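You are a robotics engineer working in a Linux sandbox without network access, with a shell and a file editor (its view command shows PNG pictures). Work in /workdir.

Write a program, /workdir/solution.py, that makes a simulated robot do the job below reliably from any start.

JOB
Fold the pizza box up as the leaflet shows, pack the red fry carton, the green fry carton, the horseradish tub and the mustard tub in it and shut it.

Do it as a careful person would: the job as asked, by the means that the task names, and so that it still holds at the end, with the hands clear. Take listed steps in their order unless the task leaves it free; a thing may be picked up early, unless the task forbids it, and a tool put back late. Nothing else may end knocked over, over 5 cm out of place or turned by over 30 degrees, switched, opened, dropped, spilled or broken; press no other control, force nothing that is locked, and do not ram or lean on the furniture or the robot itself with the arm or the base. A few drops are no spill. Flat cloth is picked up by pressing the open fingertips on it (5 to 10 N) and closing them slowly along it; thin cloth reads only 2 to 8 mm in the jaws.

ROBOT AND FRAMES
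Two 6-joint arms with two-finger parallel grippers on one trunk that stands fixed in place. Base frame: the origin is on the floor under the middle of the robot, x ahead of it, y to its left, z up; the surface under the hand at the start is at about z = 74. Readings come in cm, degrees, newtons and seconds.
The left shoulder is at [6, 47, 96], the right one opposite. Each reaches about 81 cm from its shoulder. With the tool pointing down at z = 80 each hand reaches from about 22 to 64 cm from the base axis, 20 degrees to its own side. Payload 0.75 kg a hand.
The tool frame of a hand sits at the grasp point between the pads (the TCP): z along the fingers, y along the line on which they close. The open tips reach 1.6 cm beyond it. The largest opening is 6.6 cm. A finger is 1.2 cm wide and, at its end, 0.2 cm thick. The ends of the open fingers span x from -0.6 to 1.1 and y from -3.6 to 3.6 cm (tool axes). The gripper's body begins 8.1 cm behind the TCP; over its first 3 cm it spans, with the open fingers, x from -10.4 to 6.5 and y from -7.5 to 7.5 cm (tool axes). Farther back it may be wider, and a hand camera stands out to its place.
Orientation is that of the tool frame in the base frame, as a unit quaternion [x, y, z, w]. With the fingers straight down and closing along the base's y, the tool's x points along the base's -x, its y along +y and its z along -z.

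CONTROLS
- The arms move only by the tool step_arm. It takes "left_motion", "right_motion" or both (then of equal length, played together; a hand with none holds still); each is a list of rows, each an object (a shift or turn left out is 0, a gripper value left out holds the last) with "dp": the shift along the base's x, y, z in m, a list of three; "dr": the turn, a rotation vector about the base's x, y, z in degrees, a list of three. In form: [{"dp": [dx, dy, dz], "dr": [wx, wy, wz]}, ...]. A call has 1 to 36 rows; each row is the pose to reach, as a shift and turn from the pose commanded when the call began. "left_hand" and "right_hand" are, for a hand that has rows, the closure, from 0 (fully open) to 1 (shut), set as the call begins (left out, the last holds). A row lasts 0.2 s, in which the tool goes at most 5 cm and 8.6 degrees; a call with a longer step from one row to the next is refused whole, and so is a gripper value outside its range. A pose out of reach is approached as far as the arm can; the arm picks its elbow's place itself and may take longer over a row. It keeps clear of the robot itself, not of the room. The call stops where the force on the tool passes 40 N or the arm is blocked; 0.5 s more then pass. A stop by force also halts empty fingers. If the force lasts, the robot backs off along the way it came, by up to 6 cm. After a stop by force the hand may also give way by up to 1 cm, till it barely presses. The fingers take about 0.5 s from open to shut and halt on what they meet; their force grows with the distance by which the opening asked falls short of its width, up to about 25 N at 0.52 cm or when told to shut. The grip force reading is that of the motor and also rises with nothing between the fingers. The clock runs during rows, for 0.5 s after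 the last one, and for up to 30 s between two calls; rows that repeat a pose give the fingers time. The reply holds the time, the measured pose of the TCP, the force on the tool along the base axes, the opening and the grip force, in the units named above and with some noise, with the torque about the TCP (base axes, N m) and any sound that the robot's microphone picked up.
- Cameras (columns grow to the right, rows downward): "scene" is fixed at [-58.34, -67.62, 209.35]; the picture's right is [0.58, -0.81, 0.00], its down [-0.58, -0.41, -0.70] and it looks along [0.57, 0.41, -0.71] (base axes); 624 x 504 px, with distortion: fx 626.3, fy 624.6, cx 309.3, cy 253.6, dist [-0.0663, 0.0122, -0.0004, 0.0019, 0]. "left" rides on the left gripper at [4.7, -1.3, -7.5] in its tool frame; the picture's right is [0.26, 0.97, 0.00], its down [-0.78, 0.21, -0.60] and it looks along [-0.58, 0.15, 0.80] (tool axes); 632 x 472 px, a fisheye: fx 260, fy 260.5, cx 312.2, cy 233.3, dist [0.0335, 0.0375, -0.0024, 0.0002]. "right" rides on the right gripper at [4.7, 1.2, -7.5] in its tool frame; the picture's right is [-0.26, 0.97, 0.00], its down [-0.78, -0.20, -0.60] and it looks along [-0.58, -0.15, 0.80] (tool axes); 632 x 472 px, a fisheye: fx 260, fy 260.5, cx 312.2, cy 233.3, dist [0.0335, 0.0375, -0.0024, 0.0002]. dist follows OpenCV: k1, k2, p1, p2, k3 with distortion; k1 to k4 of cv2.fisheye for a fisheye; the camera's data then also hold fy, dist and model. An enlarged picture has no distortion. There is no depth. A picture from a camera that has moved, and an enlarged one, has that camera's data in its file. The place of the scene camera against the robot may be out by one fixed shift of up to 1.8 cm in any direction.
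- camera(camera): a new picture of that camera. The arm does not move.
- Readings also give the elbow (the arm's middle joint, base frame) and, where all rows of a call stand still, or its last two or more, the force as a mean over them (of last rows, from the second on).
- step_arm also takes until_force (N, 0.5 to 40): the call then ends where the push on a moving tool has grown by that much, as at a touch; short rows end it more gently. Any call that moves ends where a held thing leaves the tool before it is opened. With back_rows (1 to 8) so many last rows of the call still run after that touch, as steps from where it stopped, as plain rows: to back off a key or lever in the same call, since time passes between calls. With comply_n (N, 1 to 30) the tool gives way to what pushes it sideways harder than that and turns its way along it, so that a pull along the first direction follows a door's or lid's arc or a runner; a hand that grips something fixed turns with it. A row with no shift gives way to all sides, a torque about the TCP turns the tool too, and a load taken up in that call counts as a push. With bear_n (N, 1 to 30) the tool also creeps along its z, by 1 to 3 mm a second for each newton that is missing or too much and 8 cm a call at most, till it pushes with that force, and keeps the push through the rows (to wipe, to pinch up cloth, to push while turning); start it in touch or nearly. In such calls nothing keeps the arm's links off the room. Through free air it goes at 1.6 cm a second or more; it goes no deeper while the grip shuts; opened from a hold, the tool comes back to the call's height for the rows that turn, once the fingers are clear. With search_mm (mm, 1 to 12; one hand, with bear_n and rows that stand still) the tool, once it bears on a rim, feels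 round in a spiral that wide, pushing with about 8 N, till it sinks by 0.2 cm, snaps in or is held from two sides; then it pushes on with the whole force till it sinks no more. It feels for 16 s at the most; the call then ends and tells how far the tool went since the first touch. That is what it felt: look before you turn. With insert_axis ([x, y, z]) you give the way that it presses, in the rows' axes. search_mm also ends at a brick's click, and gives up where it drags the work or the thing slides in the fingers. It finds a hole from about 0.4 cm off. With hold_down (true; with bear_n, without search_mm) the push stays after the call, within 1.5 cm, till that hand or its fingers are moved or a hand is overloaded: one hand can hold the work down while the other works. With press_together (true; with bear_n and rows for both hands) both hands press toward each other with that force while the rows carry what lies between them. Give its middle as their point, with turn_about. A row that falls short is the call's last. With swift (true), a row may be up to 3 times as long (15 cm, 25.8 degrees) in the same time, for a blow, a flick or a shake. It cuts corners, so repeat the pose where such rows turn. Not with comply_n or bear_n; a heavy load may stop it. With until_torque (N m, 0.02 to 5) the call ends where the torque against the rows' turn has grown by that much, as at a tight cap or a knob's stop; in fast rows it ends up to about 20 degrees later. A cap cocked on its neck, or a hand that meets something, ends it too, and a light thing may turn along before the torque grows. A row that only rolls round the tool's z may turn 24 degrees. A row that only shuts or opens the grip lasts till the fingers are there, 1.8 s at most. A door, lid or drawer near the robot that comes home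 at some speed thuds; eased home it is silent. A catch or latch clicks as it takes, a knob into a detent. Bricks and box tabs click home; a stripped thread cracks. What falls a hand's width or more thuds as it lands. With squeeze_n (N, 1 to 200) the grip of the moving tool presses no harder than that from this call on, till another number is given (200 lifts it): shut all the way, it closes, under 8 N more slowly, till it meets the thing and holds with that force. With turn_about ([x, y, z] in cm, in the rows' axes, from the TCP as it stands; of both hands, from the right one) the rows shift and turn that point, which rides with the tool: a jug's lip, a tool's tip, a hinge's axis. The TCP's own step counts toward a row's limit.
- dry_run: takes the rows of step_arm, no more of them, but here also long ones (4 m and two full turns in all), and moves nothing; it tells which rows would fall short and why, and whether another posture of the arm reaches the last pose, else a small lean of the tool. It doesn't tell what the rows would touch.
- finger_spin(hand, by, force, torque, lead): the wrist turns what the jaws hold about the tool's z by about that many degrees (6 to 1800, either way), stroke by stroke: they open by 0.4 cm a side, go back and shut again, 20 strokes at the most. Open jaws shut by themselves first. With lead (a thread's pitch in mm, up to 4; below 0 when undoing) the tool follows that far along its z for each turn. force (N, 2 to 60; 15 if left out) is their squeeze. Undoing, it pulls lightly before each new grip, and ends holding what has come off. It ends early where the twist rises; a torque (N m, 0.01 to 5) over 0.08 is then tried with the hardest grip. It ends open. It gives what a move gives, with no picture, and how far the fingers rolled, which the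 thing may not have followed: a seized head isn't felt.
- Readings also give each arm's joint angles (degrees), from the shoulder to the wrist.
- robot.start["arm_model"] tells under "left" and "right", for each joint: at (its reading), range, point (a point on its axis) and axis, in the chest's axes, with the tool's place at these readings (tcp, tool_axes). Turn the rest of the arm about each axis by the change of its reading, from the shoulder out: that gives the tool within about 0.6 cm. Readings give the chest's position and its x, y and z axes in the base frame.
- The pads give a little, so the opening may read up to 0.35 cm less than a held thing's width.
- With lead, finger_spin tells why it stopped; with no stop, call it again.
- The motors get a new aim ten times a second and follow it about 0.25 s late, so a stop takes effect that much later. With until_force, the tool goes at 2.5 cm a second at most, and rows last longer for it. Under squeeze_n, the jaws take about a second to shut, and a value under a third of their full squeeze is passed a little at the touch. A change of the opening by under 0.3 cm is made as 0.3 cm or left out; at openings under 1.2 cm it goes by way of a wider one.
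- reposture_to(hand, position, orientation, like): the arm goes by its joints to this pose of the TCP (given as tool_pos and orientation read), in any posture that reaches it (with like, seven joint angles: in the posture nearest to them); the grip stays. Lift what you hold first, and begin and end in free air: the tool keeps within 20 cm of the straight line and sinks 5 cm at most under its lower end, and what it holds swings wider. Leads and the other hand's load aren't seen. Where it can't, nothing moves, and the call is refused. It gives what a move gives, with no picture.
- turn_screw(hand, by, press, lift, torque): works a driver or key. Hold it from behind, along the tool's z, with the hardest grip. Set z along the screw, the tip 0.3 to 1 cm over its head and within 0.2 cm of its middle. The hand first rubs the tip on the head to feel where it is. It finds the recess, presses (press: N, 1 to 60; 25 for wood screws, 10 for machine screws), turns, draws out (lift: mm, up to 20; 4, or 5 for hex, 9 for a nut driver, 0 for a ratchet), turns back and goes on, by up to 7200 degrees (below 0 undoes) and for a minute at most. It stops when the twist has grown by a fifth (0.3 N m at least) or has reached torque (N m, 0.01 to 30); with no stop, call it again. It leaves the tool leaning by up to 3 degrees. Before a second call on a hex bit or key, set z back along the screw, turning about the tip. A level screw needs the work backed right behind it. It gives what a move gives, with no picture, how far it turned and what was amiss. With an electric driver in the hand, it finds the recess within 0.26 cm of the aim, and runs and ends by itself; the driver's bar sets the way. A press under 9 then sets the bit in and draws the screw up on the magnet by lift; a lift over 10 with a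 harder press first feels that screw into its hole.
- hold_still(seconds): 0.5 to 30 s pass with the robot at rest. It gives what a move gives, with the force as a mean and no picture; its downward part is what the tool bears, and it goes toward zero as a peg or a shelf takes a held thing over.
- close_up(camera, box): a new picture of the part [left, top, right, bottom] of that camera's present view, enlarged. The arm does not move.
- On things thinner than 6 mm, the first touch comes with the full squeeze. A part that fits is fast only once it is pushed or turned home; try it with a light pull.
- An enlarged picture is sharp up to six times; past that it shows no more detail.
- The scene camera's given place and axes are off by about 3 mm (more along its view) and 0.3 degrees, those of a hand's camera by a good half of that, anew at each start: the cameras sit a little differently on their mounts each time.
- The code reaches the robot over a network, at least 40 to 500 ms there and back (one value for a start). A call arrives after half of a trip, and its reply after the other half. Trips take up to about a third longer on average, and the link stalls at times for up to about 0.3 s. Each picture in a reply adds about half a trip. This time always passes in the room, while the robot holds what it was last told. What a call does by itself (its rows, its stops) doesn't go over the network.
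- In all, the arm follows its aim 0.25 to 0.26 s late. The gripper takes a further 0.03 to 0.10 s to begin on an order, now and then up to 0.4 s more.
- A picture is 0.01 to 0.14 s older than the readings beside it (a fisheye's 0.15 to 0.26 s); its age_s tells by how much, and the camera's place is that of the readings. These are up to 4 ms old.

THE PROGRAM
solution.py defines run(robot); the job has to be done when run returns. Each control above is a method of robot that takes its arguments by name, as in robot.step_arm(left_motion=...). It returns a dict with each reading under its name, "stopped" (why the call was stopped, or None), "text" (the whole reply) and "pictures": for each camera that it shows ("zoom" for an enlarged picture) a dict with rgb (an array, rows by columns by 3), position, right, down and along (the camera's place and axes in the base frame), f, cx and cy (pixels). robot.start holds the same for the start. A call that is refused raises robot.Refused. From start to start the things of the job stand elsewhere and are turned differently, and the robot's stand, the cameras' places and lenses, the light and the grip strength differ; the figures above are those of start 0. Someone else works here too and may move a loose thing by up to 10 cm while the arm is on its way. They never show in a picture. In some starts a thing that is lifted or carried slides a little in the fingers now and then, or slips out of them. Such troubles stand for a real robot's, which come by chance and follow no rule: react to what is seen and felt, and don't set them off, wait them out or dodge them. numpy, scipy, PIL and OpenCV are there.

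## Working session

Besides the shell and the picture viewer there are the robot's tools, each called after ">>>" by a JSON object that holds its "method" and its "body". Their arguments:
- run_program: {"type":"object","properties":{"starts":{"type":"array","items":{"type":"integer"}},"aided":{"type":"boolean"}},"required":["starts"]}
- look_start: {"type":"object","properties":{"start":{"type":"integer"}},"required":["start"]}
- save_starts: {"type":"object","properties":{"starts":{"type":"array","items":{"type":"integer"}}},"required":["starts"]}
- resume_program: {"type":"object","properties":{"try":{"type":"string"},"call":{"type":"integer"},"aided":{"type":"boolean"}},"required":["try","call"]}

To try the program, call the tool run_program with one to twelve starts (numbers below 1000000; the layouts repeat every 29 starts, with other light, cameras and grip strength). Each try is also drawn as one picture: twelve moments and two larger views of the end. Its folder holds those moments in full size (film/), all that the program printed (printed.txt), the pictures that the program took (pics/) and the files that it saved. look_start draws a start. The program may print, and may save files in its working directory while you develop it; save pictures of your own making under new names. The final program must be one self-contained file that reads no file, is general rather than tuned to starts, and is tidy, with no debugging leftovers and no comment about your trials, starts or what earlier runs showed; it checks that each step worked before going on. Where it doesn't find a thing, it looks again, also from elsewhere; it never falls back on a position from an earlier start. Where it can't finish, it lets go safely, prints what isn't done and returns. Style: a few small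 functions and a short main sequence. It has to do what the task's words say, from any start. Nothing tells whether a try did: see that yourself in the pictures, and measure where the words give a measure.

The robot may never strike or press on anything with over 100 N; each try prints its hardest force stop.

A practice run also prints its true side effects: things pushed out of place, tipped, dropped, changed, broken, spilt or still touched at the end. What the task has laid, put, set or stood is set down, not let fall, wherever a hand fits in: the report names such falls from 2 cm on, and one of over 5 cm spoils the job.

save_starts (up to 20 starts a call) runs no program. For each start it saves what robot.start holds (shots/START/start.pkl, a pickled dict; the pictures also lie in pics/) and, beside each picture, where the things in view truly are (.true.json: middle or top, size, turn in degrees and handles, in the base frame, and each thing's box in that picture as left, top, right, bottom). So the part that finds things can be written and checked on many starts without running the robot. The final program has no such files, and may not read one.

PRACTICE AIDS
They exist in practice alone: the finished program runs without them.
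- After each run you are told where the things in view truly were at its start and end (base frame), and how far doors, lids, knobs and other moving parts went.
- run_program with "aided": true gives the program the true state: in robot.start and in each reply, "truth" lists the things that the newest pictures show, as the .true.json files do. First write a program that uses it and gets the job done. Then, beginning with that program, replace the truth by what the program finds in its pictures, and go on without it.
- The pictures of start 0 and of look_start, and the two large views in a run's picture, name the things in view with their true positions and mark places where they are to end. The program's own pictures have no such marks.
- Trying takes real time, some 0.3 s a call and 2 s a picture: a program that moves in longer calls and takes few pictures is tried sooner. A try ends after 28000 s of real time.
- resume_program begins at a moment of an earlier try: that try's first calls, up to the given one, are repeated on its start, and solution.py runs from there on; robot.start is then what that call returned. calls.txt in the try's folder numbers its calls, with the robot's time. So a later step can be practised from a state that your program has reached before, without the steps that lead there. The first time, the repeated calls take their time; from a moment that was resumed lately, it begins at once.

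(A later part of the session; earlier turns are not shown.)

>>> {"method": "run_program", "body": {"starts": [58,59,60,62,63,65,66,68,70,75,77,82], "aided": true}}

```text
start 58: the program ran to its end; ended at 1349 s after 621 calls; force stops 2, the hardest at 53 N; side effects: none; picture: runs/082_start58/film.png
truly, at the start (base frame, cm): pizza box middle [44.7, 14.6, 74.1], turned 149.0 degrees; red fry carton middle [31.7, -28.6, 75.2], turned -10.0 degrees; pizza box inside top [44.6, 14.4, 74.3], turned 149.0 degrees; green fry carton middle [43.8, -28.6, 75.2], turned -162.0 degrees; horseradish tub middle [46.6, 41.4, 75.3], turned -18.0 degrees; mustard tub middle [34.0, 41.5, 75.3], turned -146.0 degrees; pizza box right front ear middle [40.8, 31.1, 74.1], turned to -0.0 degrees (shut 90.0, open 0.0); pizza box right side middle [34.5, 20.6, 74.1], turned to 0.0 degrees (shut 90.0, open 0.0); pizza box front wall middle [51.0, 25.2, 74.1], turned to -0.0 degrees (shut 90.0, open 0.0); pizza box wall top middle [52.5, 27.8, 74.1], turned to -0.0 degrees (shut 90.0, open 0.0); pizza box inner wall middle [54.0, 30.3, 74.1], turned to -0.0 degrees (shut 90.0, open 0.0); pizza box lid middle [32.5, -6.2, 74.1], turned to 0.0 degrees (shut 90.0, open 0.0); pizza box right lid wing middle [23.0, -1.0, 74.1], turned to 0.0 degrees (shut 90.0, open 0.0); pizza box right back ear middle [28.3, 10.0, 74.1], turned to 0.0 degrees (shut 90.0, open 0.0); pizza box lid flap middle [26.7, -16.0, 74.1], turned to 0.0 degrees (shut 90.0, open 0.0); pizza box back wall middle [38.5, 4.0, 74.1], turned to -0.0 degrees (shut 90.0, open 0.0)
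truly, at the end (base frame, cm): pizza box middle [35.4, 3.7, 74.1], turned -175.0 degrees; pizza box inside top [35.4, 3.5, 74.3], turned -175.0 degrees; blue peg tin middle [42.0, -46.0, 75.5], turned -90.0 degrees; pizza box wall top middle [34.6, 13.0, 79.5], turned to 81.6 degrees (shut 90.0, open 0.0); clothes peg middle [41.0, -55.5, 74.5], turned -90.0 degrees; pizza box front wall middle [34.6, 13.3, 76.8], turned to 89.5 degrees (shut 90.0, open 0.0); pizza box inner wall middle [34.6, 12.6, 76.9], turned to 97.6 degrees (shut 90.0, open 0.0); breaded fry middle [37.3, 61.7, 75.3], turned -93.0 degrees; breaded fry middle [37.3, 66.9, 75.3], turned -89.0 degrees; pizza box back wall middle [36.2, -6.0, 76.8], turned to 87.8 degrees (shut 90.0, open 0.0); pizza box right side middle [26.3, 2.9, 76.8], turned to 90.9 degrees (shut 90.0, open 0.0); pizza box lid middle [35.5, 3.0, 79.1], turned to 94.3 degrees (shut 90.0, open 0.0); breaded fry middle [50.7, 61.7, 75.3], turned -89.0 degrees; pizza box right lid wing middle [27.1, 2.5, 77.0], turned to 98.8 degrees (shut 90.0, open 0.0); breaded fry middle [37.3, 72.1, 75.3], turned -92.0 degrees; steel fry tray middle [44.0, 69.5, 74.6], turned -90.0 degrees
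truly, parts that move: pizza box right front ear turns from 90 (shut) to 0 (open) degrees: -0 at the start, -63.7 to 151.3 on the way, 89.6 at the end; pizza box right side turns from 90 (shut) to 0 (open) degrees: 0 at the start, 0 to 156.3 on the way, 90.9 at the end; pizza box front wall turns from 90 (shut) to 0 (open) degrees: -0 at the start, -0.3 to 90.4 on the way, 89.5 at the end; pizza box wall top turns from 90 (shut) to 0 (open) degrees: -0 at the start, -0.1 to 97.4 on the way, 81.6 at the end; pizza box inner wall turns from 90 (shut) to 0 (open) degrees: -0 at the start, -0 to 110.6 on the way, 97.6 at the end; pizza box lid turns from 90 (shut) to 0 (open) degrees: 0 at the start, -9.1 to 94.3 on the way, 94.3 at the end; pizza box right lid wing turns from 90 (shut) to 0 (open) degrees: 0 at the start, -0.3 to 172 on the way, 98.8 at the end; pizza box right back ear turns from 90 (shut) to 0 (open) degrees: 0 at the start, -63.7 to 172 on the way, 89.5 at the end

start 59: the program ran to its end; ended at 1201 s after 631 calls; force stops 1, the hardest at 49 N; side effects: none; picture: runs/082_start59/film.png
truly, at the start (base frame, cm): pizza box middle [48.9, 13.9, 74.1], turned 177.0 degrees; red fry carton middle [39.0, -29.2, 75.2], turned 73.0 degrees; pizza box inside top [48.9, 13.7, 74.3], turned 177.0 degrees; green fry carton middle [58.0, -34.5, 75.2], turned -54.0 degrees; horseradish tub middle [42.1, 42.7, 75.3], turned 2.0 degrees; mustard tub middle [65.9, 35.0, 75.3], turned 125.0 degrees; pizza box right lid wing middle [36.8, -10.0, 74.1], turned to 0.0 degrees (shut 90.0, open 0.0); pizza box right back ear middle [36.5, 2.2, 74.1], turned to 0.0 degrees (shut 90.0, open 0.0); pizza box right front ear middle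 [37.7, 26.7, 74.1], turned to -0.0 degrees (shut 90.0, open 0.0); pizza box front wall middle [49.5, 26.2, 74.1], turned to -0.0 degrees (shut 90.0, open 0.0); pizza box lid middle [47.6, -10.2, 74.1], turned to 0.0 degrees (shut 90.0, open 0.0); pizza box wall top middle [49.7, 29.1, 74.1], turned to -0.0 degrees (shut 90.0, open 0.0); pizza box right side middle [37.1, 14.5, 74.1], turned to 0.0 degrees (shut 90.0, open 0.0); pizza box inner wall middle [49.8, 32.1, 74.1], turned to -0.0 degrees (shut 90.0, open 0.0); pizza box back wall middle [48.2, 1.5, 74.1], turned to -0.0 degrees (shut 90.0, open 0.0); pizza box lid flap middle [47.0, -21.6, 74.1], turned to 0.0 degrees (shut 90.0, open 0.0)
truly, at the end (base frame, cm): pizza box middle [36.0, 3.9, 74.1], turned -174.0 degrees; pizza box inside top [36.0, 3.8, 74.3], turned -174.0 degrees; pizza box wall top middle [35.1, 13.2, 79.5], turned to 80.6 degrees (shut 90.0, open 0.0); pizza box front wall middle [35.0, 13.6, 76.8], turned to 89.5 degrees (shut 90.0, open 0.0); breaded fry middle [42.3, 56.7, 75.3], turned -93.0 degrees; blue peg tin middle [47.0, -51.0, 75.5], turned -90.0 degrees; pizza box inner wall middle [35.1, 12.9, 76.9], turned to 98.5 degrees (shut 90.0, open 0.0); breaded fry middle [42.3, 61.9, 75.3], turned -89.0 degrees; clothes peg middle [46.0, -60.5, 74.5], turned -90.0 degrees; pizza box right back ear middle [30.7, -6.0, 76.8], turned to 89.5 degrees (shut 90.0, open 0.0); pizza box back wall middle [37.0, -5.8, 76.8], turned to 87.8 degrees (shut 90.0, open 0.0); breaded fry middle [42.3, 67.1, 75.3], turned -92.0 degrees; pizza box lid middle [36.1, 3.2, 79.1], turned to 94.3 degrees (shut 90.0, open 0.0); pizza box right side middle [26.9, 3.0, 76.8], turned to 89.8 degrees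 (shut 90.0, open 0.0); pizza box right lid wing middle [27.7, 2.7, 77.0], turned to 98.3 degrees (shut 90.0, open 0.0); breaded fry middle [55.7, 56.7, 75.3], turned -89.0 degrees
truly, parts that move: pizza box right lid wing turns from 90 (shut) to 0 (open) degrees: 0 at the start, 0 to 172 on the way, 98.3 at the end; pizza box right back ear turns from 90 (shut) to 0 (open) degrees: 0 at the start, -54.4 to 170.8 on the way, 89.5 at the end; pizza box right front ear turns from 90 (shut) to 0 (open) degrees: -0 at the start, -54.5 to 153.2 on the way, 89.6 at the end; pizza box front wall turns from 90 (shut) to 0 (open) degrees: -0 at the start, -0.2 to 90.5 on the way, 89.5 at the end; pizza box lid turns from 90 (shut) to 0 (open) degrees: 0 at the start, -7.9 to 94.3 on the way, 94.3 at the end; pizza box wall top turns from 90 (shut) to 0 (open) degrees: -0 at the start, -0 to 96 on the way, 80.6 at the end; pizza box right side turns from 90 (shut) to 0 (open) degrees: 0 at the start, 0 to 153.5 on the way, 89.8 at the end; pizza box inner wall turns from 90 (shut) to 0 (open) degrees: -0 at the start, -0.2 to 110.2 on the way, 98.5 at the end

start 60: the program ran to its end; ended at 987 s after 505 calls; force stops 0; side effects: red boat was dropped, not set down; red fry carton was let fall 7 cm into its place; picture: runs/082_start60/film.png
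truly, at the start (base frame, cm): pizza box middle [43.4, 19.7, 74.1], turned 178.0 degrees; red fry carton middle [29.6, -24.0, 75.2], turned 162.0 degrees; pizza box inside top [43.4, 19.5, 74.3], turned 178.0 degrees; green fry carton middle [55.1, -21.2, 75.2], turned 137.0 degrees; horseradish tub middle [57.0, 51.5, 75.3], turned -121.0 degrees; mustard tub middle [25.1, 50.8, 75.3], turned 114.0 degrees; pizza box right lid wing middle [31.6, -4.4, 74.1], turned to 0.0 degrees (shut 90.0, open 0.0); pizza box lid middle [42.4, -4.5, 74.1], turned to 0.0 degrees (shut 90.0, open 0.0); pizza box inner wall middle [44.1, 37.9, 74.1], turned to -0.0 degrees (shut 90.0, open 0.0); pizza box right back ear middle [31.1, 7.9, 74.1], turned to 0.0 degrees (shut 90.0, open 0.0); pizza box wall top middle [44.0, 35.0, 74.1], turned to -0.0 degrees (shut 90.0, open 0.0); pizza box back wall middle [42.9, 7.3, 74.1], turned to -0.0 degrees (shut 90.0, open 0.0); pizza box front wall middle [43.9, 32.0, 74.1], turned to -0.0 degrees (shut 90.0, open 0.0); pizza box right front ear middle [32.1, 32.4, 74.1], turned to -0.0 degrees (shut 90.0, open 0.0); pizza box lid flap middle [41.9, -15.8, 74.1], turned to 0.0 degrees (shut 90.0, open 0.0); pizza box left lid wing middle [53.1, -5.3, 74.1], turned to 0.0 degrees (shut 90.0, open 0.0)
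truly, at the end (base frame, cm): pizza box middle [35.7, 4.1, 74.1], turned 154.0 degrees; red fry carton middle [19.2, -5.0, 75.2], turned -177.0 degrees; pizza box inside top [35.6, 3.9, 74.3], turned 154.0 degrees; green fry carton middle [56.1, -26.9, 75.2], turned 98.0 degrees; horseradish tub middle [57.0, 51.5, 75.3], turned -121.0 degrees; mustard tub middle [25.1, 50.8, 75.3], turned 114.0 degrees; pizza box lid flap middle [23.2, -21.7, 89.8], turned to 64.2 degrees (shut 90.0, open 0.0); blue peg tin middle [37.0, -41.0, 75.5], turned -90.0 degrees; pizza box left lid wing middle [34.3, -18.2, 84.4], turned to 97.6 degrees (shut 90.0, open 0.0); pizza box lid middle [26.3, -15.3, 82.5], turned to -1.8 degrees (shut 90.0, open 0.0); clothes peg middle [36.0, -50.5, 74.5], turned -90.0 degrees; pizza box right lid wing middle [19.1, -10.8, 84.4], turned to 97.8 degrees (shut 90.0, open 0.0); pizza box wall top middle [39.8, 12.5, 79.5], turned to 86.3 degrees (shut 90.0, open 0.0); pizza box front wall middle [39.9, 12.8, 76.8], turned to 89.5 degrees (shut 90.0, open 0.0); pizza box inner wall middle [39.6, 12.1, 76.9], turned to 92.9 degrees (shut 90.0, open 0.0); pizza box right side middle [27.5, 8.1, 76.8], turned to 89.9 degrees (shut 90.0, open 0.0)
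truly, parts that move: pizza box right lid wing turns from 90 (shut) to 0 (open) degrees: 0 at the start, 0 to 172 on the way, 97.8 at the end; pizza box lid turns from 90 (shut) to 0 (open) degrees: 0 at the start, -8.2 to 0.5 on the way, -1.8 at the end; pizza box inner wall turns from 90 (shut) to 0 (open) degrees: -0 at the start, -0 to 109.5 on the way, 92.9 at the end; pizza box right back ear turns from 90 (shut) to 0 (open) degrees: 0 at the start, -62.4 to 172 on the way, 98.8 at the end; pizza box wall top turns from 90 (shut) to 0 (open) degrees: -0 at the start, -0 to 96.9 on the way, 86.3 at the end; pizza box back wall turns from 90 (shut) to 0 (open) degrees: -0 at the start, -0 to 90.5 on the way, 36.3 at the end; pizza box front wall turns from 90 (shut) to 0 (open) degrees: -0 at the start, -0.2 to 90.5 on the way, 89.5 at the end; pizza box right front ear turns from 90 (shut) to 0 (open) degrees: -0 at the start, -62.4 to 154.6 on the way, 89.6 at the end
Stopped: no posture reaches the work. Not done: pack red fry carton, pack green fry carton, pack horseradish tub, pack mustard tub, shut lid

start 62: the program ran to its end; ended at 1059 s after 559 calls; force stops 1, the hardest at 40 N; side effects: none; picture: runs/082_start62/film.png
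truly, at the start (base frame, cm): pizza box middle [44.5, 11.0, 74.1], turned -175.0 degrees; red fry carton middle [38.6, -38.6, 75.2], turned -13.0 degrees; pizza box inside top [44.6, 10.8, 74.3], turned -175.0 degrees; green fry carton middle [68.2, -24.2, 75.2], turned 16.0 degrees; horseradish tub middle [58.0, 36.6, 75.3], turned 12.0 degrees; mustard tub middle [39.2, 39.4, 75.3], turned -138.0 degrees; pizza box right front ear middle [31.6, 22.1, 74.1], turned to -0.0 degrees (shut 90.0, open 0.0); pizza box front wall middle [43.4, 23.3, 74.1], turned to -0.0 degrees (shut 90.0, open 0.0); pizza box wall top middle [43.1, 26.3, 74.1], turned to -0.0 degrees (shut 90.0, open 0.0); pizza box inner wall middle [42.8, 29.2, 74.1], turned to -0.0 degrees (shut 90.0, open 0.0); pizza box right side middle [32.8, 9.9, 74.1], turned to 0.0 degrees (shut 90.0, open 0.0); pizza box right back ear middle [33.9, -2.3, 74.1], turned to 0.0 degrees (shut 90.0, open 0.0); pizza box right lid wing middle [36.1, -14.4, 74.1], turned to 0.0 degrees (shut 90.0, open 0.0); pizza box left front ear middle [55.1, 24.3, 74.1], turned to -0.0 degrees (shut 90.0, open 0.0); pizza box back wall middle [45.7, -1.3, 74.1], turned to -0.0 degrees (shut 90.0, open 0.0); pizza box left side middle [56.3, 12.1, 74.1], turned to 0.0 degrees (shut 90.0, open 0.0)
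truly, at the end (base frame, cm): pizza box middle [35.3, 3.5, 74.1], turned -178.0 degrees; pizza box inside top [35.3, 3.4, 74.3], turned -178.0 degrees; breaded fry middle [37.3, 51.7, 75.3], turned -93.0 degrees; breaded fry middle [37.3, 56.9, 75.3], turned -89.0 degrees; pizza box wall top middle [35.0, 12.9, 79.5], turned to 80.4 degrees (shut 90.0, open 0.0); pizza box right front ear middle [28.7, 12.6, 76.8], turned to 89.6 degrees (shut 90.0, open 0.0); blue peg tin middle [42.0, -56.0, 75.5], turned -90.0 degrees; pizza box front wall middle [34.9, 13.2, 76.8], turned to 89.5 degrees (shut 90.0, open 0.0); pizza box inner wall middle [35.0, 12.5, 77.0], turned to 98.7 degrees (shut 90.0, open 0.0); pizza box lid flap middle [35.0, 12.0, 76.6], turned to 85.5 degrees (shut 90.0, open 0.0); breaded fry middle [37.3, 62.1, 75.3], turned -92.0 degrees; pizza box left front ear middle [41.2, 13.1, 76.8], turned to 89.6 degrees (shut 90.0, open 0.0); breaded fry middle [50.7, 51.7, 75.3], turned -89.0 degrees; steel fry tray middle [44.0, 59.5, 74.6], turned -90.0 degrees; breaded fry middle [50.7, 56.9, 75.3], turned -92.0 degrees; breaded fry middle [37.3, 67.3, 75.3], turned -88.0 degrees
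truly, parts that move: pizza box right front ear turns from 90 (shut) to 0 (open) degrees: -0 at the start, -52.6 to 153.9 on the way, 89.6 at the end; pizza box front wall turns from 90 (shut) to 0 (open) degrees: -0 at the start, -0.3 to 90.5 on the way, 89.5 at the end; pizza box wall top turns from 90 (shut) to 0 (open) degrees: -0 at the start, -0 to 97 on the way, 80.4 at the end; pizza box inner wall turns from 90 (shut) to 0 (open) degrees: -0 at the start, -0 to 110 on the way, 98.7 at the end; pizza box right side turns from 90 (shut) to 0 (open) degrees: 0 at the start, 0 to 153 on the way, 89.9 at the end; pizza box right back ear turns from 90 (shut) to 0 (open) degrees: 0 at the start, -52.6 to 168.9 on the way, 89.5 at the end; pizza box right lid wing turns from 90 (shut) to 0 (open) degrees: 0 at the start, -0.2 to 172 on the way, 97.8 at the end; pizza box left front ear turns from 90 (shut) to 0 (open) degrees: -0 at the start, -60.5 to 152.4 on the way, 89.6 at the end

start 63: the program ran to its end; ended at 806 s after 412 calls; force stops 2, the hardest at 48 N; side effects: none; picture: runs/082_start63/film.png
truly, at the start (base frame, cm): pizza box middle [41.1, 10.1, 74.1], turned -168.0 degrees; red fry carton middle [51.9, -34.3, 75.2], turned -29.0 degrees; pizza box inside top [41.2, 9.9, 74.3], turned -168.0 degrees; green fry carton middle [68.0, -22.2, 75.2], turned 116.0 degrees; horseradish tub middle [34.0, 35.9, 75.3], turned -116.0 degrees; mustard tub middle [47.6, 41.4, 75.3], turned 103.0 degrees; pizza box inner wall middle [37.4, 27.9, 74.1], turned to -0.0 degrees (shut 90.0, open 0.0); pizza box wall top middle [38.0, 25.1, 74.1], turned to -0.0 degrees (shut 90.0, open 0.0); pizza box front wall middle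 [38.6, 22.1, 74.1], turned to -0.0 degrees (shut 90.0, open 0.0); pizza box right back ear middle [32.1, -4.3, 74.1], turned to 0.0 degrees (shut 90.0, open 0.0); pizza box left front ear middle [50.2, 24.5, 74.1], turned to -0.0 degrees (shut 90.0, open 0.0); pizza box right front ear middle [27.1, 19.6, 74.1], turned to -0.0 degrees (shut 90.0, open 0.0); pizza box right lid wing middle [35.6, -16.1, 74.1], turned to 0.0 degrees (shut 90.0, open 0.0); pizza box back wall middle [43.7, -2.0, 74.1], turned to -0.0 degrees (shut 90.0, open 0.0); pizza box lid middle [46.1, -13.6, 74.1], turned to 0.0 degrees (shut 90.0, open 0.0); pizza box right side middle [29.6, 7.6, 74.1], turned to 0.0 degrees (shut 90.0, open 0.0)
truly, at the end (base frame, cm): pizza box middle [40.1, 10.4, 74.2], turned -177.0 degrees; red fry carton middle [51.9, -34.3, 75.2], turned -29.0 degrees; pizza box inside top [40.1, 10.2, 74.3], turned -177.0 degrees; green fry carton middle [68.0, -22.2, 75.2], turned 116.0 degrees; horseradish tub middle [34.3, 39.9, 75.3], turned -117.0 degrees; mustard tub middle [47.6, 41.4, 75.3], turned 103.0 degrees; pizza box lid flap middle [42.0, -24.0, 80.0], turned to 23.6 degrees (shut 90.0, open 0.0); pizza box wall top middle [39.6, 19.7, 79.5], turned to 79.8 degrees (shut 90.0, open 0.0); pizza box front wall middle [39.5, 20.0, 76.8], turned to 89.6 degrees (shut 90.0, open 0.0); pizza box inner wall middle [39.6, 19.3, 77.0], turned to 99.3 degrees (shut 90.0, open 0.0); pizza box right lid wing middle [30.7, -14.4, 76.5], turned to 0.2 degrees (shut 90.0, open 0.0); blue peg tin middle [47.0, -51.0, 75.5], turned -90.0 degrees; breaded fry middle [42.3, 56.7, 75.3], turned -93.0 degrees; pizza box right side middle [31.0, 9.8, 76.8], turned to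 90.0 degrees (shut 90.0, open 0.0); pizza box lid middle [41.4, -13.5, 76.4], turned to 14.1 degrees (shut 90.0, open 0.0); breaded fry middle [42.3, 61.9, 75.3], turned -89.0 degrees
truly, parts that move: pizza box inner wall turns from 90 (shut) to 0 (open) degrees: -0 at the start, -0 to 110 on the way, 99.3 at the end; pizza box wall top turns from 90 (shut) to 0 (open) degrees: -0 at the start, -0.1 to 95.3 on the way, 79.8 at the end; pizza box front wall turns from 90 (shut) to 0 (open) degrees: -0 at the start, -0.3 to 90.5 on the way, 89.6 at the end; pizza box right back ear turns from 90 (shut) to 0 (open) degrees: 0 at the start, -55.7 to 170.4 on the way, 98.5 at the end; pizza box left front ear turns from 90 (shut) to 0 (open) degrees: -0 at the start, -27.9 to 150.4 on the way, 89.6 at the end; pizza box right front ear turns from 90 (shut) to 0 (open) degrees: -0 at the start, -55.8 to 153.4 on the way, 89.6 at the end; pizza box right lid wing turns from 90 (shut) to 0 (open) degrees: 0 at the start, 0 to 0.2 on the way, 0.2 at the end; pizza box back wall turns from 90 (shut) to 0 (open) degrees: -0 at the start, -0 to 0.4 on the way, -0 at the end
Stopped: it did not come right. Not done: raise_lid back, fold_wing ('wing', 1), fold_wing ('wing', -1), fold_flap flap, pack red fry carton, pack green fry carton, pack horseradish tub, pack mustard tub, shut lid

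start 65: the program ran to its end; ended at 1284 s after 624 calls; force stops 2, the hardest at 52 N; side effects: none; picture: runs/082_start65/film.png
truly, at the start (base frame, cm): pizza box middle [41.7, 9.5, 74.1], turned 177.0 degrees; red fry carton middle [42.0, -34.7, 75.2], turned 66.0 degrees; pizza box inside top [41.7, 9.3, 74.3], turned 177.0 degrees; green fry carton middle [73.6, -26.4, 75.2], turned -144.0 degrees; horseradish tub middle [42.8, 44.9, 75.3], turned 29.0 degrees; mustard tub middle [56.5, 46.1, 75.3], turned 98.0 degrees; pizza box inner wall middle [42.5, 27.7, 74.1], turned to -0.0 degrees (shut 90.0, open 0.0); pizza box wall top middle [42.4, 24.8, 74.1], turned to -0.0 degrees (shut 90.0, open 0.0); pizza box front wall middle [42.2, 21.8, 74.1], turned to -0.0 degrees (shut 90.0, open 0.0); pizza box right front ear middle [30.5, 22.2, 74.1], turned to -0.0 degrees (shut 90.0, open 0.0); pizza box left front ear middle [54.0, 21.2, 74.1], turned to -0.0 degrees (shut 90.0, open 0.0); pizza box right lid wing middle [29.8, -14.5, 74.1], turned to 0.0 degrees (shut 90.0, open 0.0); pizza box lid middle [40.6, -14.6, 74.1], turned to 0.0 degrees (shut 90.0, open 0.0); pizza box right back ear middle [29.4, -2.3, 74.1], turned to 0.0 degrees (shut 90.0, open 0.0); pizza box back wall middle [41.2, -2.9, 74.1], turned to -0.0 degrees (shut 90.0, open 0.0); pizza box right side middle [29.9, 10.0, 74.1], turned to 0.0 degrees (shut 90.0, open 0.0)
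truly, at the end (base frame, cm): pizza box middle [36.6, 4.3, 74.1], turned -175.0 degrees; pizza box inside top [36.6, 4.1, 74.3], turned -175.0 degrees; pizza box wall top middle [35.8, 13.6, 79.5], turned to 80.0 degrees (shut 90.0, open 0.0); blue peg tin middle [47.0, -51.0, 75.5], turned -90.0 degrees; breaded fry middle [42.3, 56.7, 75.3], turned -93.0 degrees; pizza box front wall middle [35.7, 13.9, 76.8], turned to 89.6 degrees (shut 90.0, open 0.0); pizza box inner wall middle [35.8, 13.2, 77.0], turned to 99.1 degrees (shut 90.0, open 0.0); pizza box lid flap middle [35.8, 12.8, 77.5], turned to 88.2 degrees (shut 90.0, open 0.0); breaded fry middle [42.3, 61.9, 75.3], turned -89.0 degrees; clothes peg middle [46.0, -60.5, 74.5], turned -90.0 degrees; pizza box right back ear middle [31.2, -5.5, 76.8], turned to 91.2 degrees (shut 90.0, open 0.0); breaded fry middle [42.3, 67.1, 75.3], turned -92.0 degrees; pizza box lid middle [36.6, 3.6, 79.6], turned to 91.4 degrees (shut 90.0, open 0.0); pizza box back wall middle [37.4, -5.5, 76.8], turned to 87.7 degrees (shut 90.0, open 0.0); pizza box right lid wing middle [28.2, 3.2, 77.5], turned to 98.1 degrees (shut 90.0, open 0.0); pizza box right side middle [27.4, 3.5, 76.8], turned to 90.0 degrees (shut 90.0, open 0.0)
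truly, parts that move: pizza box inner wall turns from 90 (shut) to 0 (open) degrees: -0 at the start, -0 to 109.9 on the way, 99.1 at the end; pizza box wall top turns from 90 (shut) to 0 (open) degrees: -0 at the start, -0.1 to 96.5 on the way, 80 at the end; pizza box front wall turns from 90 (shut) to 0 (open) degrees: -0 at the start, -0.2 to 90.3 on the way, 89.6 at the end; pizza box right front ear turns from 90 (shut) to 0 (open) degrees: -0 at the start, -45.6 to 152.2 on the way, 89.6 at the end; pizza box left front ear turns from 90 (shut) to 0 (open) degrees: -0 at the start, -28.7 to 153 on the way, 89.6 at the end; pizza box right lid wing turns from 90 (shut) to 0 (open) degrees: 0 at the start, -0.4 to 172 on the way, 98.1 at the end; pizza box lid turns from 90 (shut) to 0 (open) degrees: 0 at the start, -8.4 to 91.4 on the way, 91.4 at the end; pizza box right back ear turns from 90 (shut) to 0 (open) degrees: 0 at the start, -45.5 to 165.9 on the way, 91.2 at the end

start 66: the program ran to its end; ended at 1357 s after 666 calls; force stops 0; side effects: none; picture: runs/082_start66/film.png
truly, at the start (base frame, cm): pizza box middle [46.5, 8.8, 74.1], turned -13.0 degrees; red fry carton middle [40.0, -24.6, 75.2], turned -35.0 degrees; pizza box inside top [46.5, 9.0, 74.3], turned -13.0 degrees; green fry carton middle [67.2, -23.6, 75.2], turned 106.0 degrees; horseradish tub middle [33.1, 39.0, 75.3], turned 18.0 degrees; mustard tub middle [45.6, 54.1, 75.3], turned -145.0 degrees; pizza box left front ear middle [32.2, -0.4, 74.1], turned to -0.0 degrees (shut 90.0, open 0.0); pizza box inner wall middle [42.3, -9.0, 74.1], turned to -0.0 degrees (shut 90.0, open 0.0); pizza box wall top middle [42.9, -6.1, 74.1], turned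 to -0.0 degrees (shut 90.0, open 0.0); pizza box front wall middle [43.6, -3.2, 74.1], turned to -0.0 degrees (shut 90.0, open 0.0); pizza box left lid wing middle [41.6, 35.1, 74.1], turned to 0.0 degrees (shut 90.0, open 0.0); pizza box left back ear middle [37.8, 23.4, 74.1], turned to 0.0 degrees (shut 90.0, open 0.0); pizza box lid middle [52.0, 32.3, 74.1], turned to 0.0 degrees (shut 90.0, open 0.0); pizza box back wall middle [49.3, 20.8, 74.1], turned to -0.0 degrees (shut 90.0, open 0.0); pizza box left side middle [35.0, 11.5, 74.1], turned to 0.0 degrees (shut 90.0, open 0.0); pizza box right front ear middle [55.1, -5.8, 74.1], turned to -0.0 degrees (shut 90.0, open 0.0)
truly, at the end (base frame, cm): pizza box middle [36.6, -2.5, 74.1], turned -7.0 degrees; pizza box inside top [36.6, -2.3, 74.3], turned -7.0 degrees; blue peg tin middle [47.0, -41.0, 75.5], turned -90.0 degrees; clothes peg middle [46.0, -50.5, 74.5], turned -90.0 degrees; pizza box wall top middle [35.5, -11.8, 79.5], turned to 81.0 degrees (shut 90.0, open 0.0); pizza box front wall middle [35.5, -12.1, 76.8], turned to 89.5 degrees (shut 90.0, open 0.0); pizza box inner wall middle [35.5, -11.4, 76.9], turned to 98.1 degrees (shut 90.0, open 0.0); pizza box lid flap middle [35.6, -10.9, 77.5], turned to 88.2 degrees (shut 90.0, open 0.0); pizza box left back ear middle [31.5, 7.5, 76.8], turned to 89.5 degrees (shut 90.0, open 0.0); pizza box back wall middle [37.7, 7.2, 76.8], turned to 87.6 degrees (shut 90.0, open 0.0); breaded fry middle [42.3, 66.7, 75.3], turned -93.0 degrees; pizza box lid middle [36.7, -1.8, 79.6], turned to 91.4 degrees (shut 90.0, open 0.0); pizza box left lid wing middle [28.3, -1.2, 77.5], turned to 98.0 degrees (shut 90.0, open 0.0); pizza box left side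 middle [27.5, -1.4, 76.8], turned to 90.0 degrees (shut 90.0, open 0.0); breaded fry middle [42.3, 71.9, 75.3], turned -89.0 degrees; pizza box right lid wing middle [45.0, -3.1, 77.5], turned to 97.5 degrees (shut 90.0, open 0.0)
truly, parts that move: pizza box left front ear turns from 90 (shut) to 0 (open) degrees: -0 at the start, -61.3 to 152 on the way, 89.6 at the end; pizza box inner wall turns from 90 (shut) to 0 (open) degrees: -0 at the start, -0 to 109.9 on the way, 98.1 at the end; pizza box wall top turns from 90 (shut) to 0 (open) degrees: -0 at the start, -0 to 96.3 on the way, 81 at the end; pizza box front wall turns from 90 (shut) to 0 (open) degrees: -0 at the start, -0.2 to 90.5 on the way, 89.5 at the end; pizza box left lid wing turns from 90 (shut) to 0 (open) degrees: 0 at the start, -0.1 to 172 on the way, 98 at the end; pizza box left back ear turns from 90 (shut) to 0 (open) degrees: 0 at the start, -61.2 to 172 on the way, 89.5 at the end; pizza box lid turns from 90 (shut) to 0 (open) degrees: 0 at the start, -8.2 to 91.4 on the way, 91.4 at the end; pizza box back wall turns from 90 (shut) to 0 (open) degrees: -0 at the start, -0 to 90.6 on the way, 87.6 at the end

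start 68: the program ran to its end; ended at 1188 s after 564 calls; force stops 0; side effects: none; picture: runs/082_start68/film.png
truly, at the start (base frame, cm): pizza box middle [39.8, 7.1, 74.1], turned 174.0 degrees; red fry carton middle [46.9, -33.6, 75.2], turned -67.0 degrees; pizza box inside top [39.8, 7.0, 74.3], turned 174.0 degrees; green fry carton middle [64.3, -25.5, 75.2], turned -145.0 degrees; horseradish tub middle [37.9, 39.4, 75.3], turned 161.0 degrees; mustard tub middle [61.9, 28.0, 75.3], turned 138.0 degrees; pizza box back wall middle [38.4, -5.1, 74.1], turned to -0.0 degrees (shut 90.0, open 0.0); pizza box lid middle [37.2, -16.9, 74.1], turned to 0.0 degrees (shut 90.0, open 0.0); pizza box right back ear middle [26.7, -3.8, 74.1], turned to 0.0 degrees (shut 90.0, open 0.0); pizza box right lid wing middle [26.4, -16.0, 74.1], turned to 0.0 degrees (shut 90.0, open 0.0); pizza box right front ear middle [29.4, 20.6, 74.1], turned to -0.0 degrees (shut 90.0, open 0.0); pizza box left lid wing middle [47.8, -18.4, 74.1], turned to 0.0 degrees (shut 90.0, open 0.0); pizza box left back ear middle [50.2, -6.3, 74.1], turned to 0.0 degrees (shut 90.0, open 0.0); pizza box right side middle [28.0, 8.4, 74.1], turned to -0.0 degrees (shut 90.0, open 0.0); pizza box front wall middle [41.1, 19.4, 74.1], turned to -0.0 degrees (shut 90.0, open 0.0); pizza box lid flap middle [35.9, -28.1, 74.1], turned to 0.0 degrees (shut 90.0, open 0.0)
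truly, at the end (base frame, cm): pizza box middle [35.9, 3.8, 74.1], turned -177.0 degrees; pizza box inside top [35.9, 3.6, 74.3], turned -177.0 degrees; pizza box wall top middle [35.4, 13.1, 79.5], turned to 81.0 degrees (shut 90.0, open 0.0); blue peg tin middle [47.0, -51.0, 75.5], turned -90.0 degrees; breaded fry middle [42.3, 56.7, 75.3], turned -93.0 degrees; pizza box front wall middle [35.4, 13.4, 76.8], turned to 89.5 degrees (shut 90.0, open 0.0); pizza box inner wall middle [35.4, 12.7, 76.9], turned to 98.1 degrees (shut 90.0, open 0.0); pizza box lid flap middle [35.4, 12.3, 76.6], turned to 85.6 degrees (shut 90.0, open 0.0); pizza box left front ear middle [41.6, 13.4, 76.8], turned to 89.6 degrees (shut 90.0, open 0.0); breaded fry middle [42.3, 61.9, 75.3], turned -89.0 degrees; pizza box right back ear middle [30.2, -5.9, 76.8], turned to 89.8 degrees (shut 90.0, open 0.0); pizza box back wall middle [36.4, -6.0, 76.8], turned to 87.8 degrees (shut 90.0, open 0.0); breaded fry middle [42.3, 67.1, 75.3], turned -92.0 degrees; pizza box right side middle [26.8, 3.3, 76.8], turned to 90.7 degrees (shut 90.0, open 0.0); pizza box lid middle [35.9, 3.1, 79.1], turned to 94.3 degrees (shut 90.0, open 0.0); pizza box right lid wing middle [27.5, 2.9, 77.0], turned to 98.1 degrees (shut 90.0, open 0.0)
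truly, parts that move: pizza box back wall turns from 90 (shut) to 0 (open) degrees: -0 at the start, -0 to 90.6 on the way, 87.8 at the end; pizza box lid turns from 90 (shut) to 0 (open) degrees: 0 at the start, -8.8 to 94.3 on the way, 94.3 at the end; pizza box right back ear turns from 90 (shut) to 0 (open) degrees: 0 at the start, -54.7 to 172 on the way, 89.8 at the end; pizza box right lid wing turns from 90 (shut) to 0 (open) degrees: 0 at the start, -0.2 to 172 on the way, 98.1 at the end; pizza box right front ear turns from 90 (shut) to 0 (open) degrees: -0 at the start, -54.7 to 152.4 on the way, 89.6 at the end; pizza box left lid wing turns from 90 (shut) to 0 (open) degrees: 0 at the start, 0 to 172 on the way, 98.3 at the end; pizza box left back ear turns from 90 (shut) to 0 (open) degrees: 0 at the start, -49 to 159.5 on the way, 89.7 at the end; pizza box right side turns from 90 (shut) to 0 (open) degrees: -0 at the start, -0 to 153.6 on the way, 90.7 at the end

start 70: the program ran to its end; ended at 199 s after 115 calls; force stops 0; side effects: none; picture: runs/082_start70/film.png
truly, at the start (base frame, cm): pizza box middle [32.7, 16.4, 74.1], turned -169.0 degrees; red fry carton middle [29.1, -25.1, 75.2], turned -156.0 degrees; pizza box inside top [32.7, 16.2, 74.3], turned -169.0 degrees; green fry carton middle [52.4, -21.5, 75.2], turned 24.0 degrees; horseradish tub middle [44.3, 47.4, 75.3], turned 135.0 degrees; mustard tub middle [32.2, 43.5, 75.3], turned -103.0 degrees; pizza box left front ear middle [41.8, 30.7, 74.1], turned to -0.0 degrees (shut 90.0, open 0.0); pizza box right back ear middle [23.5, 2.0, 74.1], turned to 0.0 degrees (shut 90.0, open 0.0); pizza box back wall middle [35.1, 4.3, 74.1],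 turned to -0.0 degrees (shut 90.0, open 0.0); pizza box wall top middle [29.7, 31.4, 74.1], turned to -0.0 degrees (shut 90.0, open 0.0); pizza box inner wall middle [29.1, 34.3, 74.1], turned to -0.0 degrees (shut 90.0, open 0.0); pizza box front wall middle [30.3, 28.5, 74.1], turned to -0.0 degrees (shut 90.0, open 0.0); pizza box right lid wing middle [26.9, -9.8, 74.1], turned to 0.0 degrees (shut 90.0, open 0.0); pizza box lid middle [37.4, -7.3, 74.1], turned to 0.0 degrees (shut 90.0, open 0.0); pizza box left side middle [44.3, 18.7, 74.1], turned to 0.0 degrees (shut 90.0, open 0.0); pizza box right side middle [21.1, 14.0, 74.1], turned to 0.0 degrees (shut 90.0, open 0.0)
truly, at the end (base frame, cm): pizza box middle [32.7, 16.4, 74.1], turned -169.0 degrees; red fry carton middle [54.2, -30.8, 75.2], turned -86.0 degrees; pizza box inside top [32.7, 16.2, 74.3], turned -169.0 degrees; green fry carton middle [55.6, -23.7, 75.2], turned 93.0 degrees; horseradish tub middle [44.3, 47.4, 75.3], turned 135.0 degrees; mustard tub middle [32.2, 43.5, 75.3], turned -103.0 degrees; pizza box inner wall middle [29.1, 34.3, 74.1], turned to -0.0 degrees (shut 90.0, open 0.0); pizza box wall top middle [29.7, 31.4, 74.1], turned to -0.0 degrees (shut 90.0, open 0.0); pizza box front wall middle [30.3, 28.5, 74.1], turned to -0.0 degrees (shut 90.0, open 0.0); blue peg tin middle [37.0, -41.0, 75.5], turned -90.0 degrees; pizza box right front ear middle [18.7, 26.1, 74.1], turned to -0.0 degrees (shut 90.0, open 0.0); pizza box left front ear middle [41.8, 30.7, 74.1], turned to -0.0 degrees (shut 90.0, open 0.0); clothes peg middle [36.0, -50.5, 74.5], turned -90.0 degrees; pizza box right side middle [21.1, 14.0, 74.1], turned to 0.0 degrees (shut 90.0, open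 0.0); pizza box lid flap middle [39.7, -18.4, 74.1], turned to 0.0 degrees (shut 90.0, open 0.0); pizza box left side middle [44.3, 18.7, 74.1], turned to 0.0 degrees (shut 90.0, open 0.0)
truly, parts that move: pizza box left front ear turns from 90 (shut) to 0 (open) degrees: -0 at the start, -0 to -0 on the way, -0 at the end; pizza box right back ear turns from 90 (shut) to 0 (open) degrees: 0 at the start, 0 to 0 on the way, 0 at the end; pizza box back wall turns from 90 (shut) to 0 (open) degrees: -0 at the start, -0 to -0 on the way, -0 at the end; pizza box wall top turns from 90 (shut) to 0 (open) degrees: -0 at the start, -0 to -0 on the way, -0 at the end; pizza box inner wall turns from 90 (shut) to 0 (open) degrees: -0 at the start, -0 to -0 on the way, -0 at the end; pizza box front wall turns from 90 (shut) to 0 (open) degrees: -0 at the start, -0 to -0 on the way, -0 at the end; pizza box right lid wing turns from 90 (shut) to 0 (open) degrees: 0 at the start, 0 to 0 on the way, 0 at the end; pizza box lid turns from 90 (shut) to 0 (open) degrees: 0 at the start, 0 to 0 on the way, 0 at the end
Stopped: it did not come right. Not done: clear_away green fry carton, clear_away horseradish tub, clear_away mustard tub, raise_side ('side', 1), raise_side ('side', -1), fold_ear ('front ear', 1), fold_ear ('front ear', -1), raise_front front, roll_front inner, push_ear ('back ear', 1), push_ear ('back ear', -1), raise_lid back, fold_wing ('wing', 1), fold_wing ('wing', -1), fold_flap flap, pack red fry carton, pack green fry carton, pack horseradish tub, pack mustard tub, shut lid

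start 75: the program ran to its end; ended at 1180 s after 539 calls; force stops 0; side effects: none; picture: runs/082_start75/film.png
truly, at the start (base frame, cm): pizza box middle [47.1, 7.2, 74.1], turned 179.0 degrees; red fry carton middle [38.3, -42.6, 75.2], turned -58.0 degrees; pizza box inside top [47.1, 7.0, 74.3], turned 179.0 degrees; green fry carton middle [52.7, -42.8, 75.2], turned -122.0 degrees; horseradish tub middle [56.7, 33.4, 75.3], turned 105.0 degrees; mustard tub middle [71.0, 19.5, 75.3], turned 4.0 degrees; breaded fry middle [42.3, 62.3, 75.3], turned -88.0 degrees; breaded fry middle [42.3, 57.1, 75.3], turned -92.0 degrees; pizza box right back ear middle [35.2, -5.0, 74.1], turned to 0.0 degrees (shut 90.0, open 0.0); pizza box right lid wing middle [36.1, -17.2, 74.1], turned to 0.0 degrees (shut 90.0, open 0.0); breaded fry middle [42.3, 51.9, 75.3], turned -89.0 degrees; pizza box right side middle [35.3, 7.3, 74.1], turned to 0.0 degrees (shut 90.0, open 0.0); breaded fry middle [55.7, 62.3, 75.3], turned -91.0 degrees; steel fry tray middle [49.0, 54.5, 74.6], turned -90.0 degrees; pizza box back wall middle [47.0, -5.2, 74.1], turned to -0.0 degrees (shut 90.0, open 0.0); pizza box lid middle [46.9, -17.0, 74.1], turned to 0.0 degrees (shut 90.0, open 0.0)
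truly, at the end (base frame, cm): pizza box middle [36.1, 3.4, 74.1], turned -172.0 degrees; pizza box inside top [36.1, 3.2, 74.3], turned -172.0 degrees; breaded fry middle [42.3, 46.7, 75.3], turned -93.0 degrees; breaded fry middle [42.3, 51.9, 75.3], turned -89.0 degrees; pizza box wall top middle [34.8, 12.6, 79.5], turned to 80.6 degrees (shut 90.0, open 0.0); pizza box front wall middle [34.7, 12.9, 76.8], turned to 89.5 degrees (shut 90.0, open 0.0); pizza box inner wall middle [34.8, 12.2, 77.0], turned to 98.5 degrees (shut 90.0, open 0.0); steel fry tray middle [49.0, 54.5, 74.6], turned -90.0 degrees; breaded fry middle [42.3, 62.3, 75.3], turned -88.0 degrees; breaded fry middle [55.7, 46.7, 75.3], turned -89.0 degrees; pizza box right back ear middle [31.2, -6.8, 76.8], turned to 89.5 degrees (shut 90.0, open 0.0); blue peg tin middle [47.0, -61.0, 75.5], turned -90.0 degrees; breaded fry middle [55.7, 51.9, 75.3], turned -92.0 degrees; pizza box back wall middle [37.5, -6.3, 76.8], turned to 87.8 degrees (shut 90.0, open 0.0); pizza box lid middle [36.2, 2.7, 79.1], turned to 94.3 degrees (shut 90.0, open 0.0); pizza box right side middle [27.0, 2.1, 76.8], turned to 89.8 degrees (shut 90.0, open 0.0)
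truly, parts that move: pizza box right back ear turns from 90 (shut) to 0 (open) degrees: 0 at the start, -56.1 to 170.2 on the way, 89.5 at the end; pizza box right lid wing turns from 90 (shut) to 0 (open) degrees: 0 at the start, 0 to 172 on the way, 98.6 at the end; pizza box right side turns from 90 (shut) to 0 (open) degrees: 0 at the start, 0 to 154 on the way, 89.8 at the end; pizza box back wall turns from 90 (shut) to 0 (open) degrees: -0 at the start, -0 to 90.7 on the way, 87.8 at the end; pizza box lid turns from 90 (shut) to 0 (open) degrees: 0 at the start, -8.1 to 94.3 on the way, 94.3 at the end; pizza box right front ear turns from 90 (shut) to 0 (open) degrees: -0 at the start, -56.1 to 153 on the way, 89.6 at the end; pizza box front wall turns from 90 (shut) to 0 (open) degrees: -0 at the start, -0.2 to 90.4 on the way, 89.5 at the end; pizza box wall top turns from 90 (shut) to 0 (open) degrees: -0 at the start, -0.1 to 96.3 on the way, 80.6 at the end

start 77: the program ran to its end; ended at 1024 s after 576 calls; force stops 0; side effects: none; picture: runs/082_start77/film.png
truly, at the start (base frame, cm): pizza box middle [48.8, 16.5, 74.1], turned 164.0 degrees; red fry carton middle [48.6, -32.0, 75.2], turned -95.0 degrees; pizza box inside top [48.8, 16.3, 74.3], turned 164.0 degrees; green fry carton middle [64.4, -31.5, 75.2], turned 50.0 degrees; horseradish tub middle [40.2, 39.2, 75.3], turned 136.0 degrees; mustard tub middle [65.9, 42.2, 75.3], turned 142.0 degrees; pizza box right lid wing middle [31.8, -4.2, 74.1], turned to 0.0 degrees (shut 90.0, open 0.0); pizza box lid middle [42.3, -6.7, 74.1], turned to 0.0 degrees (shut 90.0, open 0.0); pizza box right back ear middle [34.1, 7.9, 74.1], turned to 0.0 degrees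 (shut 90.0, open 0.0); pizza box lid flap middle [39.3, -17.7, 74.1], turned to 0.0 degrees (shut 90.0, open 0.0); pizza box back wall middle [45.5, 4.6, 74.1], turned to -0.0 degrees (shut 90.0, open 0.0); pizza box right front ear middle [40.7, 31.5, 74.1], turned to -0.0 degrees (shut 90.0, open 0.0); pizza box left lid wing middle [52.6, -10.0, 74.1], turned to 0.0 degrees (shut 90.0, open 0.0); pizza box right side middle [37.4, 19.7, 74.1], turned to 0.0 degrees (shut 90.0, open 0.0); pizza box front wall middle [52.1, 28.4, 74.1], turned to -0.0 degrees (shut 90.0, open 0.0); pizza box wall top middle [52.9, 31.3, 74.1], turned to -0.0 degrees (shut 90.0, open 0.0)
truly, at the end (base frame, cm): pizza box middle [40.1, 2.4, 74.1], turned -175.0 degrees; pizza box inside top [40.1, 2.2, 74.3], turned -175.0 degrees; pizza box wall top middle [39.3, 11.7, 79.5], turned to 80.1 degrees (shut 90.0, open 0.0); pizza box front wall middle [39.2, 12.1, 76.8], turned to 89.6 degrees (shut 90.0, open 0.0); breaded fry middle [47.3, 56.7, 75.3], turned -93.0 degrees; pizza box inner wall middle [39.3, 11.3, 77.0], turned to 99.0 degrees (shut 90.0, open 0.0); blue peg tin middle [52.0, -51.0, 75.5], turned -90.0 degrees; pizza box right back ear middle [34.8, -7.5, 76.8], turned to 89.7 degrees (shut 90.0, open 0.0); breaded fry middle [47.3, 61.9, 75.3], turned -89.0 degrees; pizza box back wall middle [41.0, -7.3, 76.8], turned to 87.8 degrees (shut 90.0, open 0.0); clothes peg middle [51.0, -60.5, 74.5], turned -90.0 degrees; pizza box right side middle [31.0, 1.6, 76.8], turned to 89.6 degrees (shut 90.0, open 0.0); breaded fry middle [47.3, 67.1, 75.3], turned -92.0 degrees; pizza box right lid wing middle [31.8, 1.2, 77.0], turned to 96.8 degrees (shut 90.0, open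 0.0); pizza box lid middle [40.2, 1.7, 79.1], turned to 94.3 degrees (shut 90.0, open 0.0); pizza box left back ear middle [47.2, -6.3, 76.8], turned to 89.7 degrees (shut 90.0, open 0.0)
truly, parts that move: pizza box right lid wing turns from 90 (shut) to 0 (open) degrees: 0 at the start, 0 to 172 on the way, 96.8 at the end; pizza box lid turns from 90 (shut) to 0 (open) degrees: 0 at the start, -9 to 94.3 on the way, 94.3 at the end; pizza box right back ear turns from 90 (shut) to 0 (open) degrees: 0 at the start, -62.4 to 170.3 on the way, 89.7 at the end; pizza box lid flap turns from 90 (shut) to 0 (open) degrees: 0 at the start, -16.3 to 114.5 on the way, 85.5 at the end; pizza box back wall turns from 90 (shut) to 0 (open) degrees: -0 at the start, -0 to 90.6 on the way, 87.8 at the end; pizza box right front ear turns from 90 (shut) to 0 (open) degrees: -0 at the start, -62.4 to 151.2 on the way, 89.6 at the end; pizza box left lid wing turns from 90 (shut) to 0 (open) degrees: 0 at the start, 0 to 172 on the way, 96.9 at the end; pizza box right side turns from 90 (shut) to 0 (open) degrees: 0 at the start, 0 to 155.9 on the way, 89.6 at the end

start 82: the program ran to its end; ended at 1106 s after 621 calls; force stops 1, the hardest at 49 N; side effects: none; picture: runs/082_start82/film.png
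truly, at the start (base frame, cm): pizza box middle [39.2, 9.2, 74.1], turned 168.0 degrees; red fry carton middle [39.9, -34.8, 75.2], turned -78.0 degrees; pizza box inside top [39.2, 9.0, 74.3], turned 168.0 degrees; green fry carton middle [66.6, -32.6, 75.2], turned 164.0 degrees; horseradish tub middle [51.6, 45.3, 75.3], turned 72.0 degrees; mustard tub middle [32.6, 43.8, 75.3], turned -73.0 degrees; pizza box lid middle [34.0, -14.4, 74.1], turned to 0.0 degrees (shut 90.0, open 0.0); pizza box back wall middle [36.6, -2.9, 74.1], turned to -0.0 degrees (shut 90.0, open 0.0); pizza box right front ear middle [30.4, 23.7, 74.1], turned to -0.0 degrees (shut 90.0, open 0.0); pizza box front wall middle [41.9, 21.2, 74.1], turned to -0.0 degrees (shut 90.0, open 0.0); pizza box wall top middle [42.5, 24.1, 74.1], turned to -0.0 degrees (shut 90.0, open 0.0); pizza box inner wall middle [43.2, 27.0, 74.1], turned to -0.0 degrees (shut 90.0, open 0.0); pizza box right lid wing middle [23.4, -12.4, 74.1], turned to 0.0 degrees (shut 90.0, open 0.0); pizza box right back ear middle [25.1, -0.2, 74.1], turned to 0.0 degrees (shut 90.0, open 0.0); pizza box left lid wing middle [44.5, -17.1, 74.1], turned to 0.0 degrees (shut 90.0, open 0.0); pizza box right side middle [27.7, 11.7, 74.1], turned to 0.0 degrees (shut 90.0, open 0.0)
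truly, at the end (base frame, cm): pizza box middle [35.4, 3.1, 74.1], turned -176.0 degrees; pizza box inside top [35.4, 3.0, 74.3], turned -176.0 degrees; blue peg tin middle [42.0, -51.0, 75.5], turned -90.0 degrees; breaded fry middle [37.3, 56.7, 75.3], turned -93.0 degrees; pizza box wall top middle [34.8, 12.5, 79.5], turned to 79.9 degrees (shut 90.0, open 0.0); pizza box front wall middle [34.7, 12.8, 76.8], turned to 89.6 degrees (shut 90.0, open 0.0); pizza box inner wall middle [34.8, 12.1, 77.0], turned to 99.2 degrees (shut 90.0, open 0.0); breaded fry middle [37.3, 61.9, 75.3], turned -89.0 degrees; clothes peg middle [41.0, -60.5, 74.5], turned -90.0 degrees; breaded fry middle [50.7, 56.7, 75.3], turned -89.0 degrees; pizza box right back ear middle [29.9, -6.6, 76.8], turned to 89.5 degrees (shut 90.0, open 0.0); breaded fry middle [37.3, 67.1, 75.3], turned -92.0 degrees; pizza box back wall middle [36.1, -6.6, 76.8], turned to 87.8 degrees (shut 90.0, open 0.0); steel fry tray middle [44.0, 64.5, 74.6], turned -90.0 degrees; breaded fry middle [50.7, 61.9, 75.3], turned -92.0 degrees; pizza box lid middle [35.5, 2.4, 79.1], turned to 94.3 degrees (shut 90.0, open 0.0)
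truly, parts that move: pizza box lid turns from 90 (shut) to 0 (open) degrees: 0 at the start, -7.5 to 94.3 on the way, 94.3 at the end; pizza box back wall turns from 90 (shut) to 0 (open) degrees: -0 at the start, -0 to 90.6 on the way, 87.8 at the end; pizza box right front ear turns from 90 (shut) to 0 (open) degrees: -0 at the start, -43 to 154.7 on the way, 89.6 at the end; pizza box front wall turns from 90 (shut) to 0 (open) degrees: -0 at the start, -0.2 to 90.3 on the way, 89.6 at the end; pizza box wall top turns from 90 (shut) to 0 (open) degrees: -0 at the start, -0.1 to 96.9 on the way, 79.9 at the end; pizza box inner wall turns from 90 (shut) to 0 (open) degrees: -0 at the start, -0 to 109.5 on the way, 99.2 at the end; pizza box right lid wing turns from 90 (shut) to 0 (open) degrees: 0 at the start, 0 to 172 on the way, 97.1 at the end; pizza box right back ear turns from 90 (shut) to 0 (open) degrees: 0 at the start, -43 to 171.2 on the way, 89.5 at the end
```

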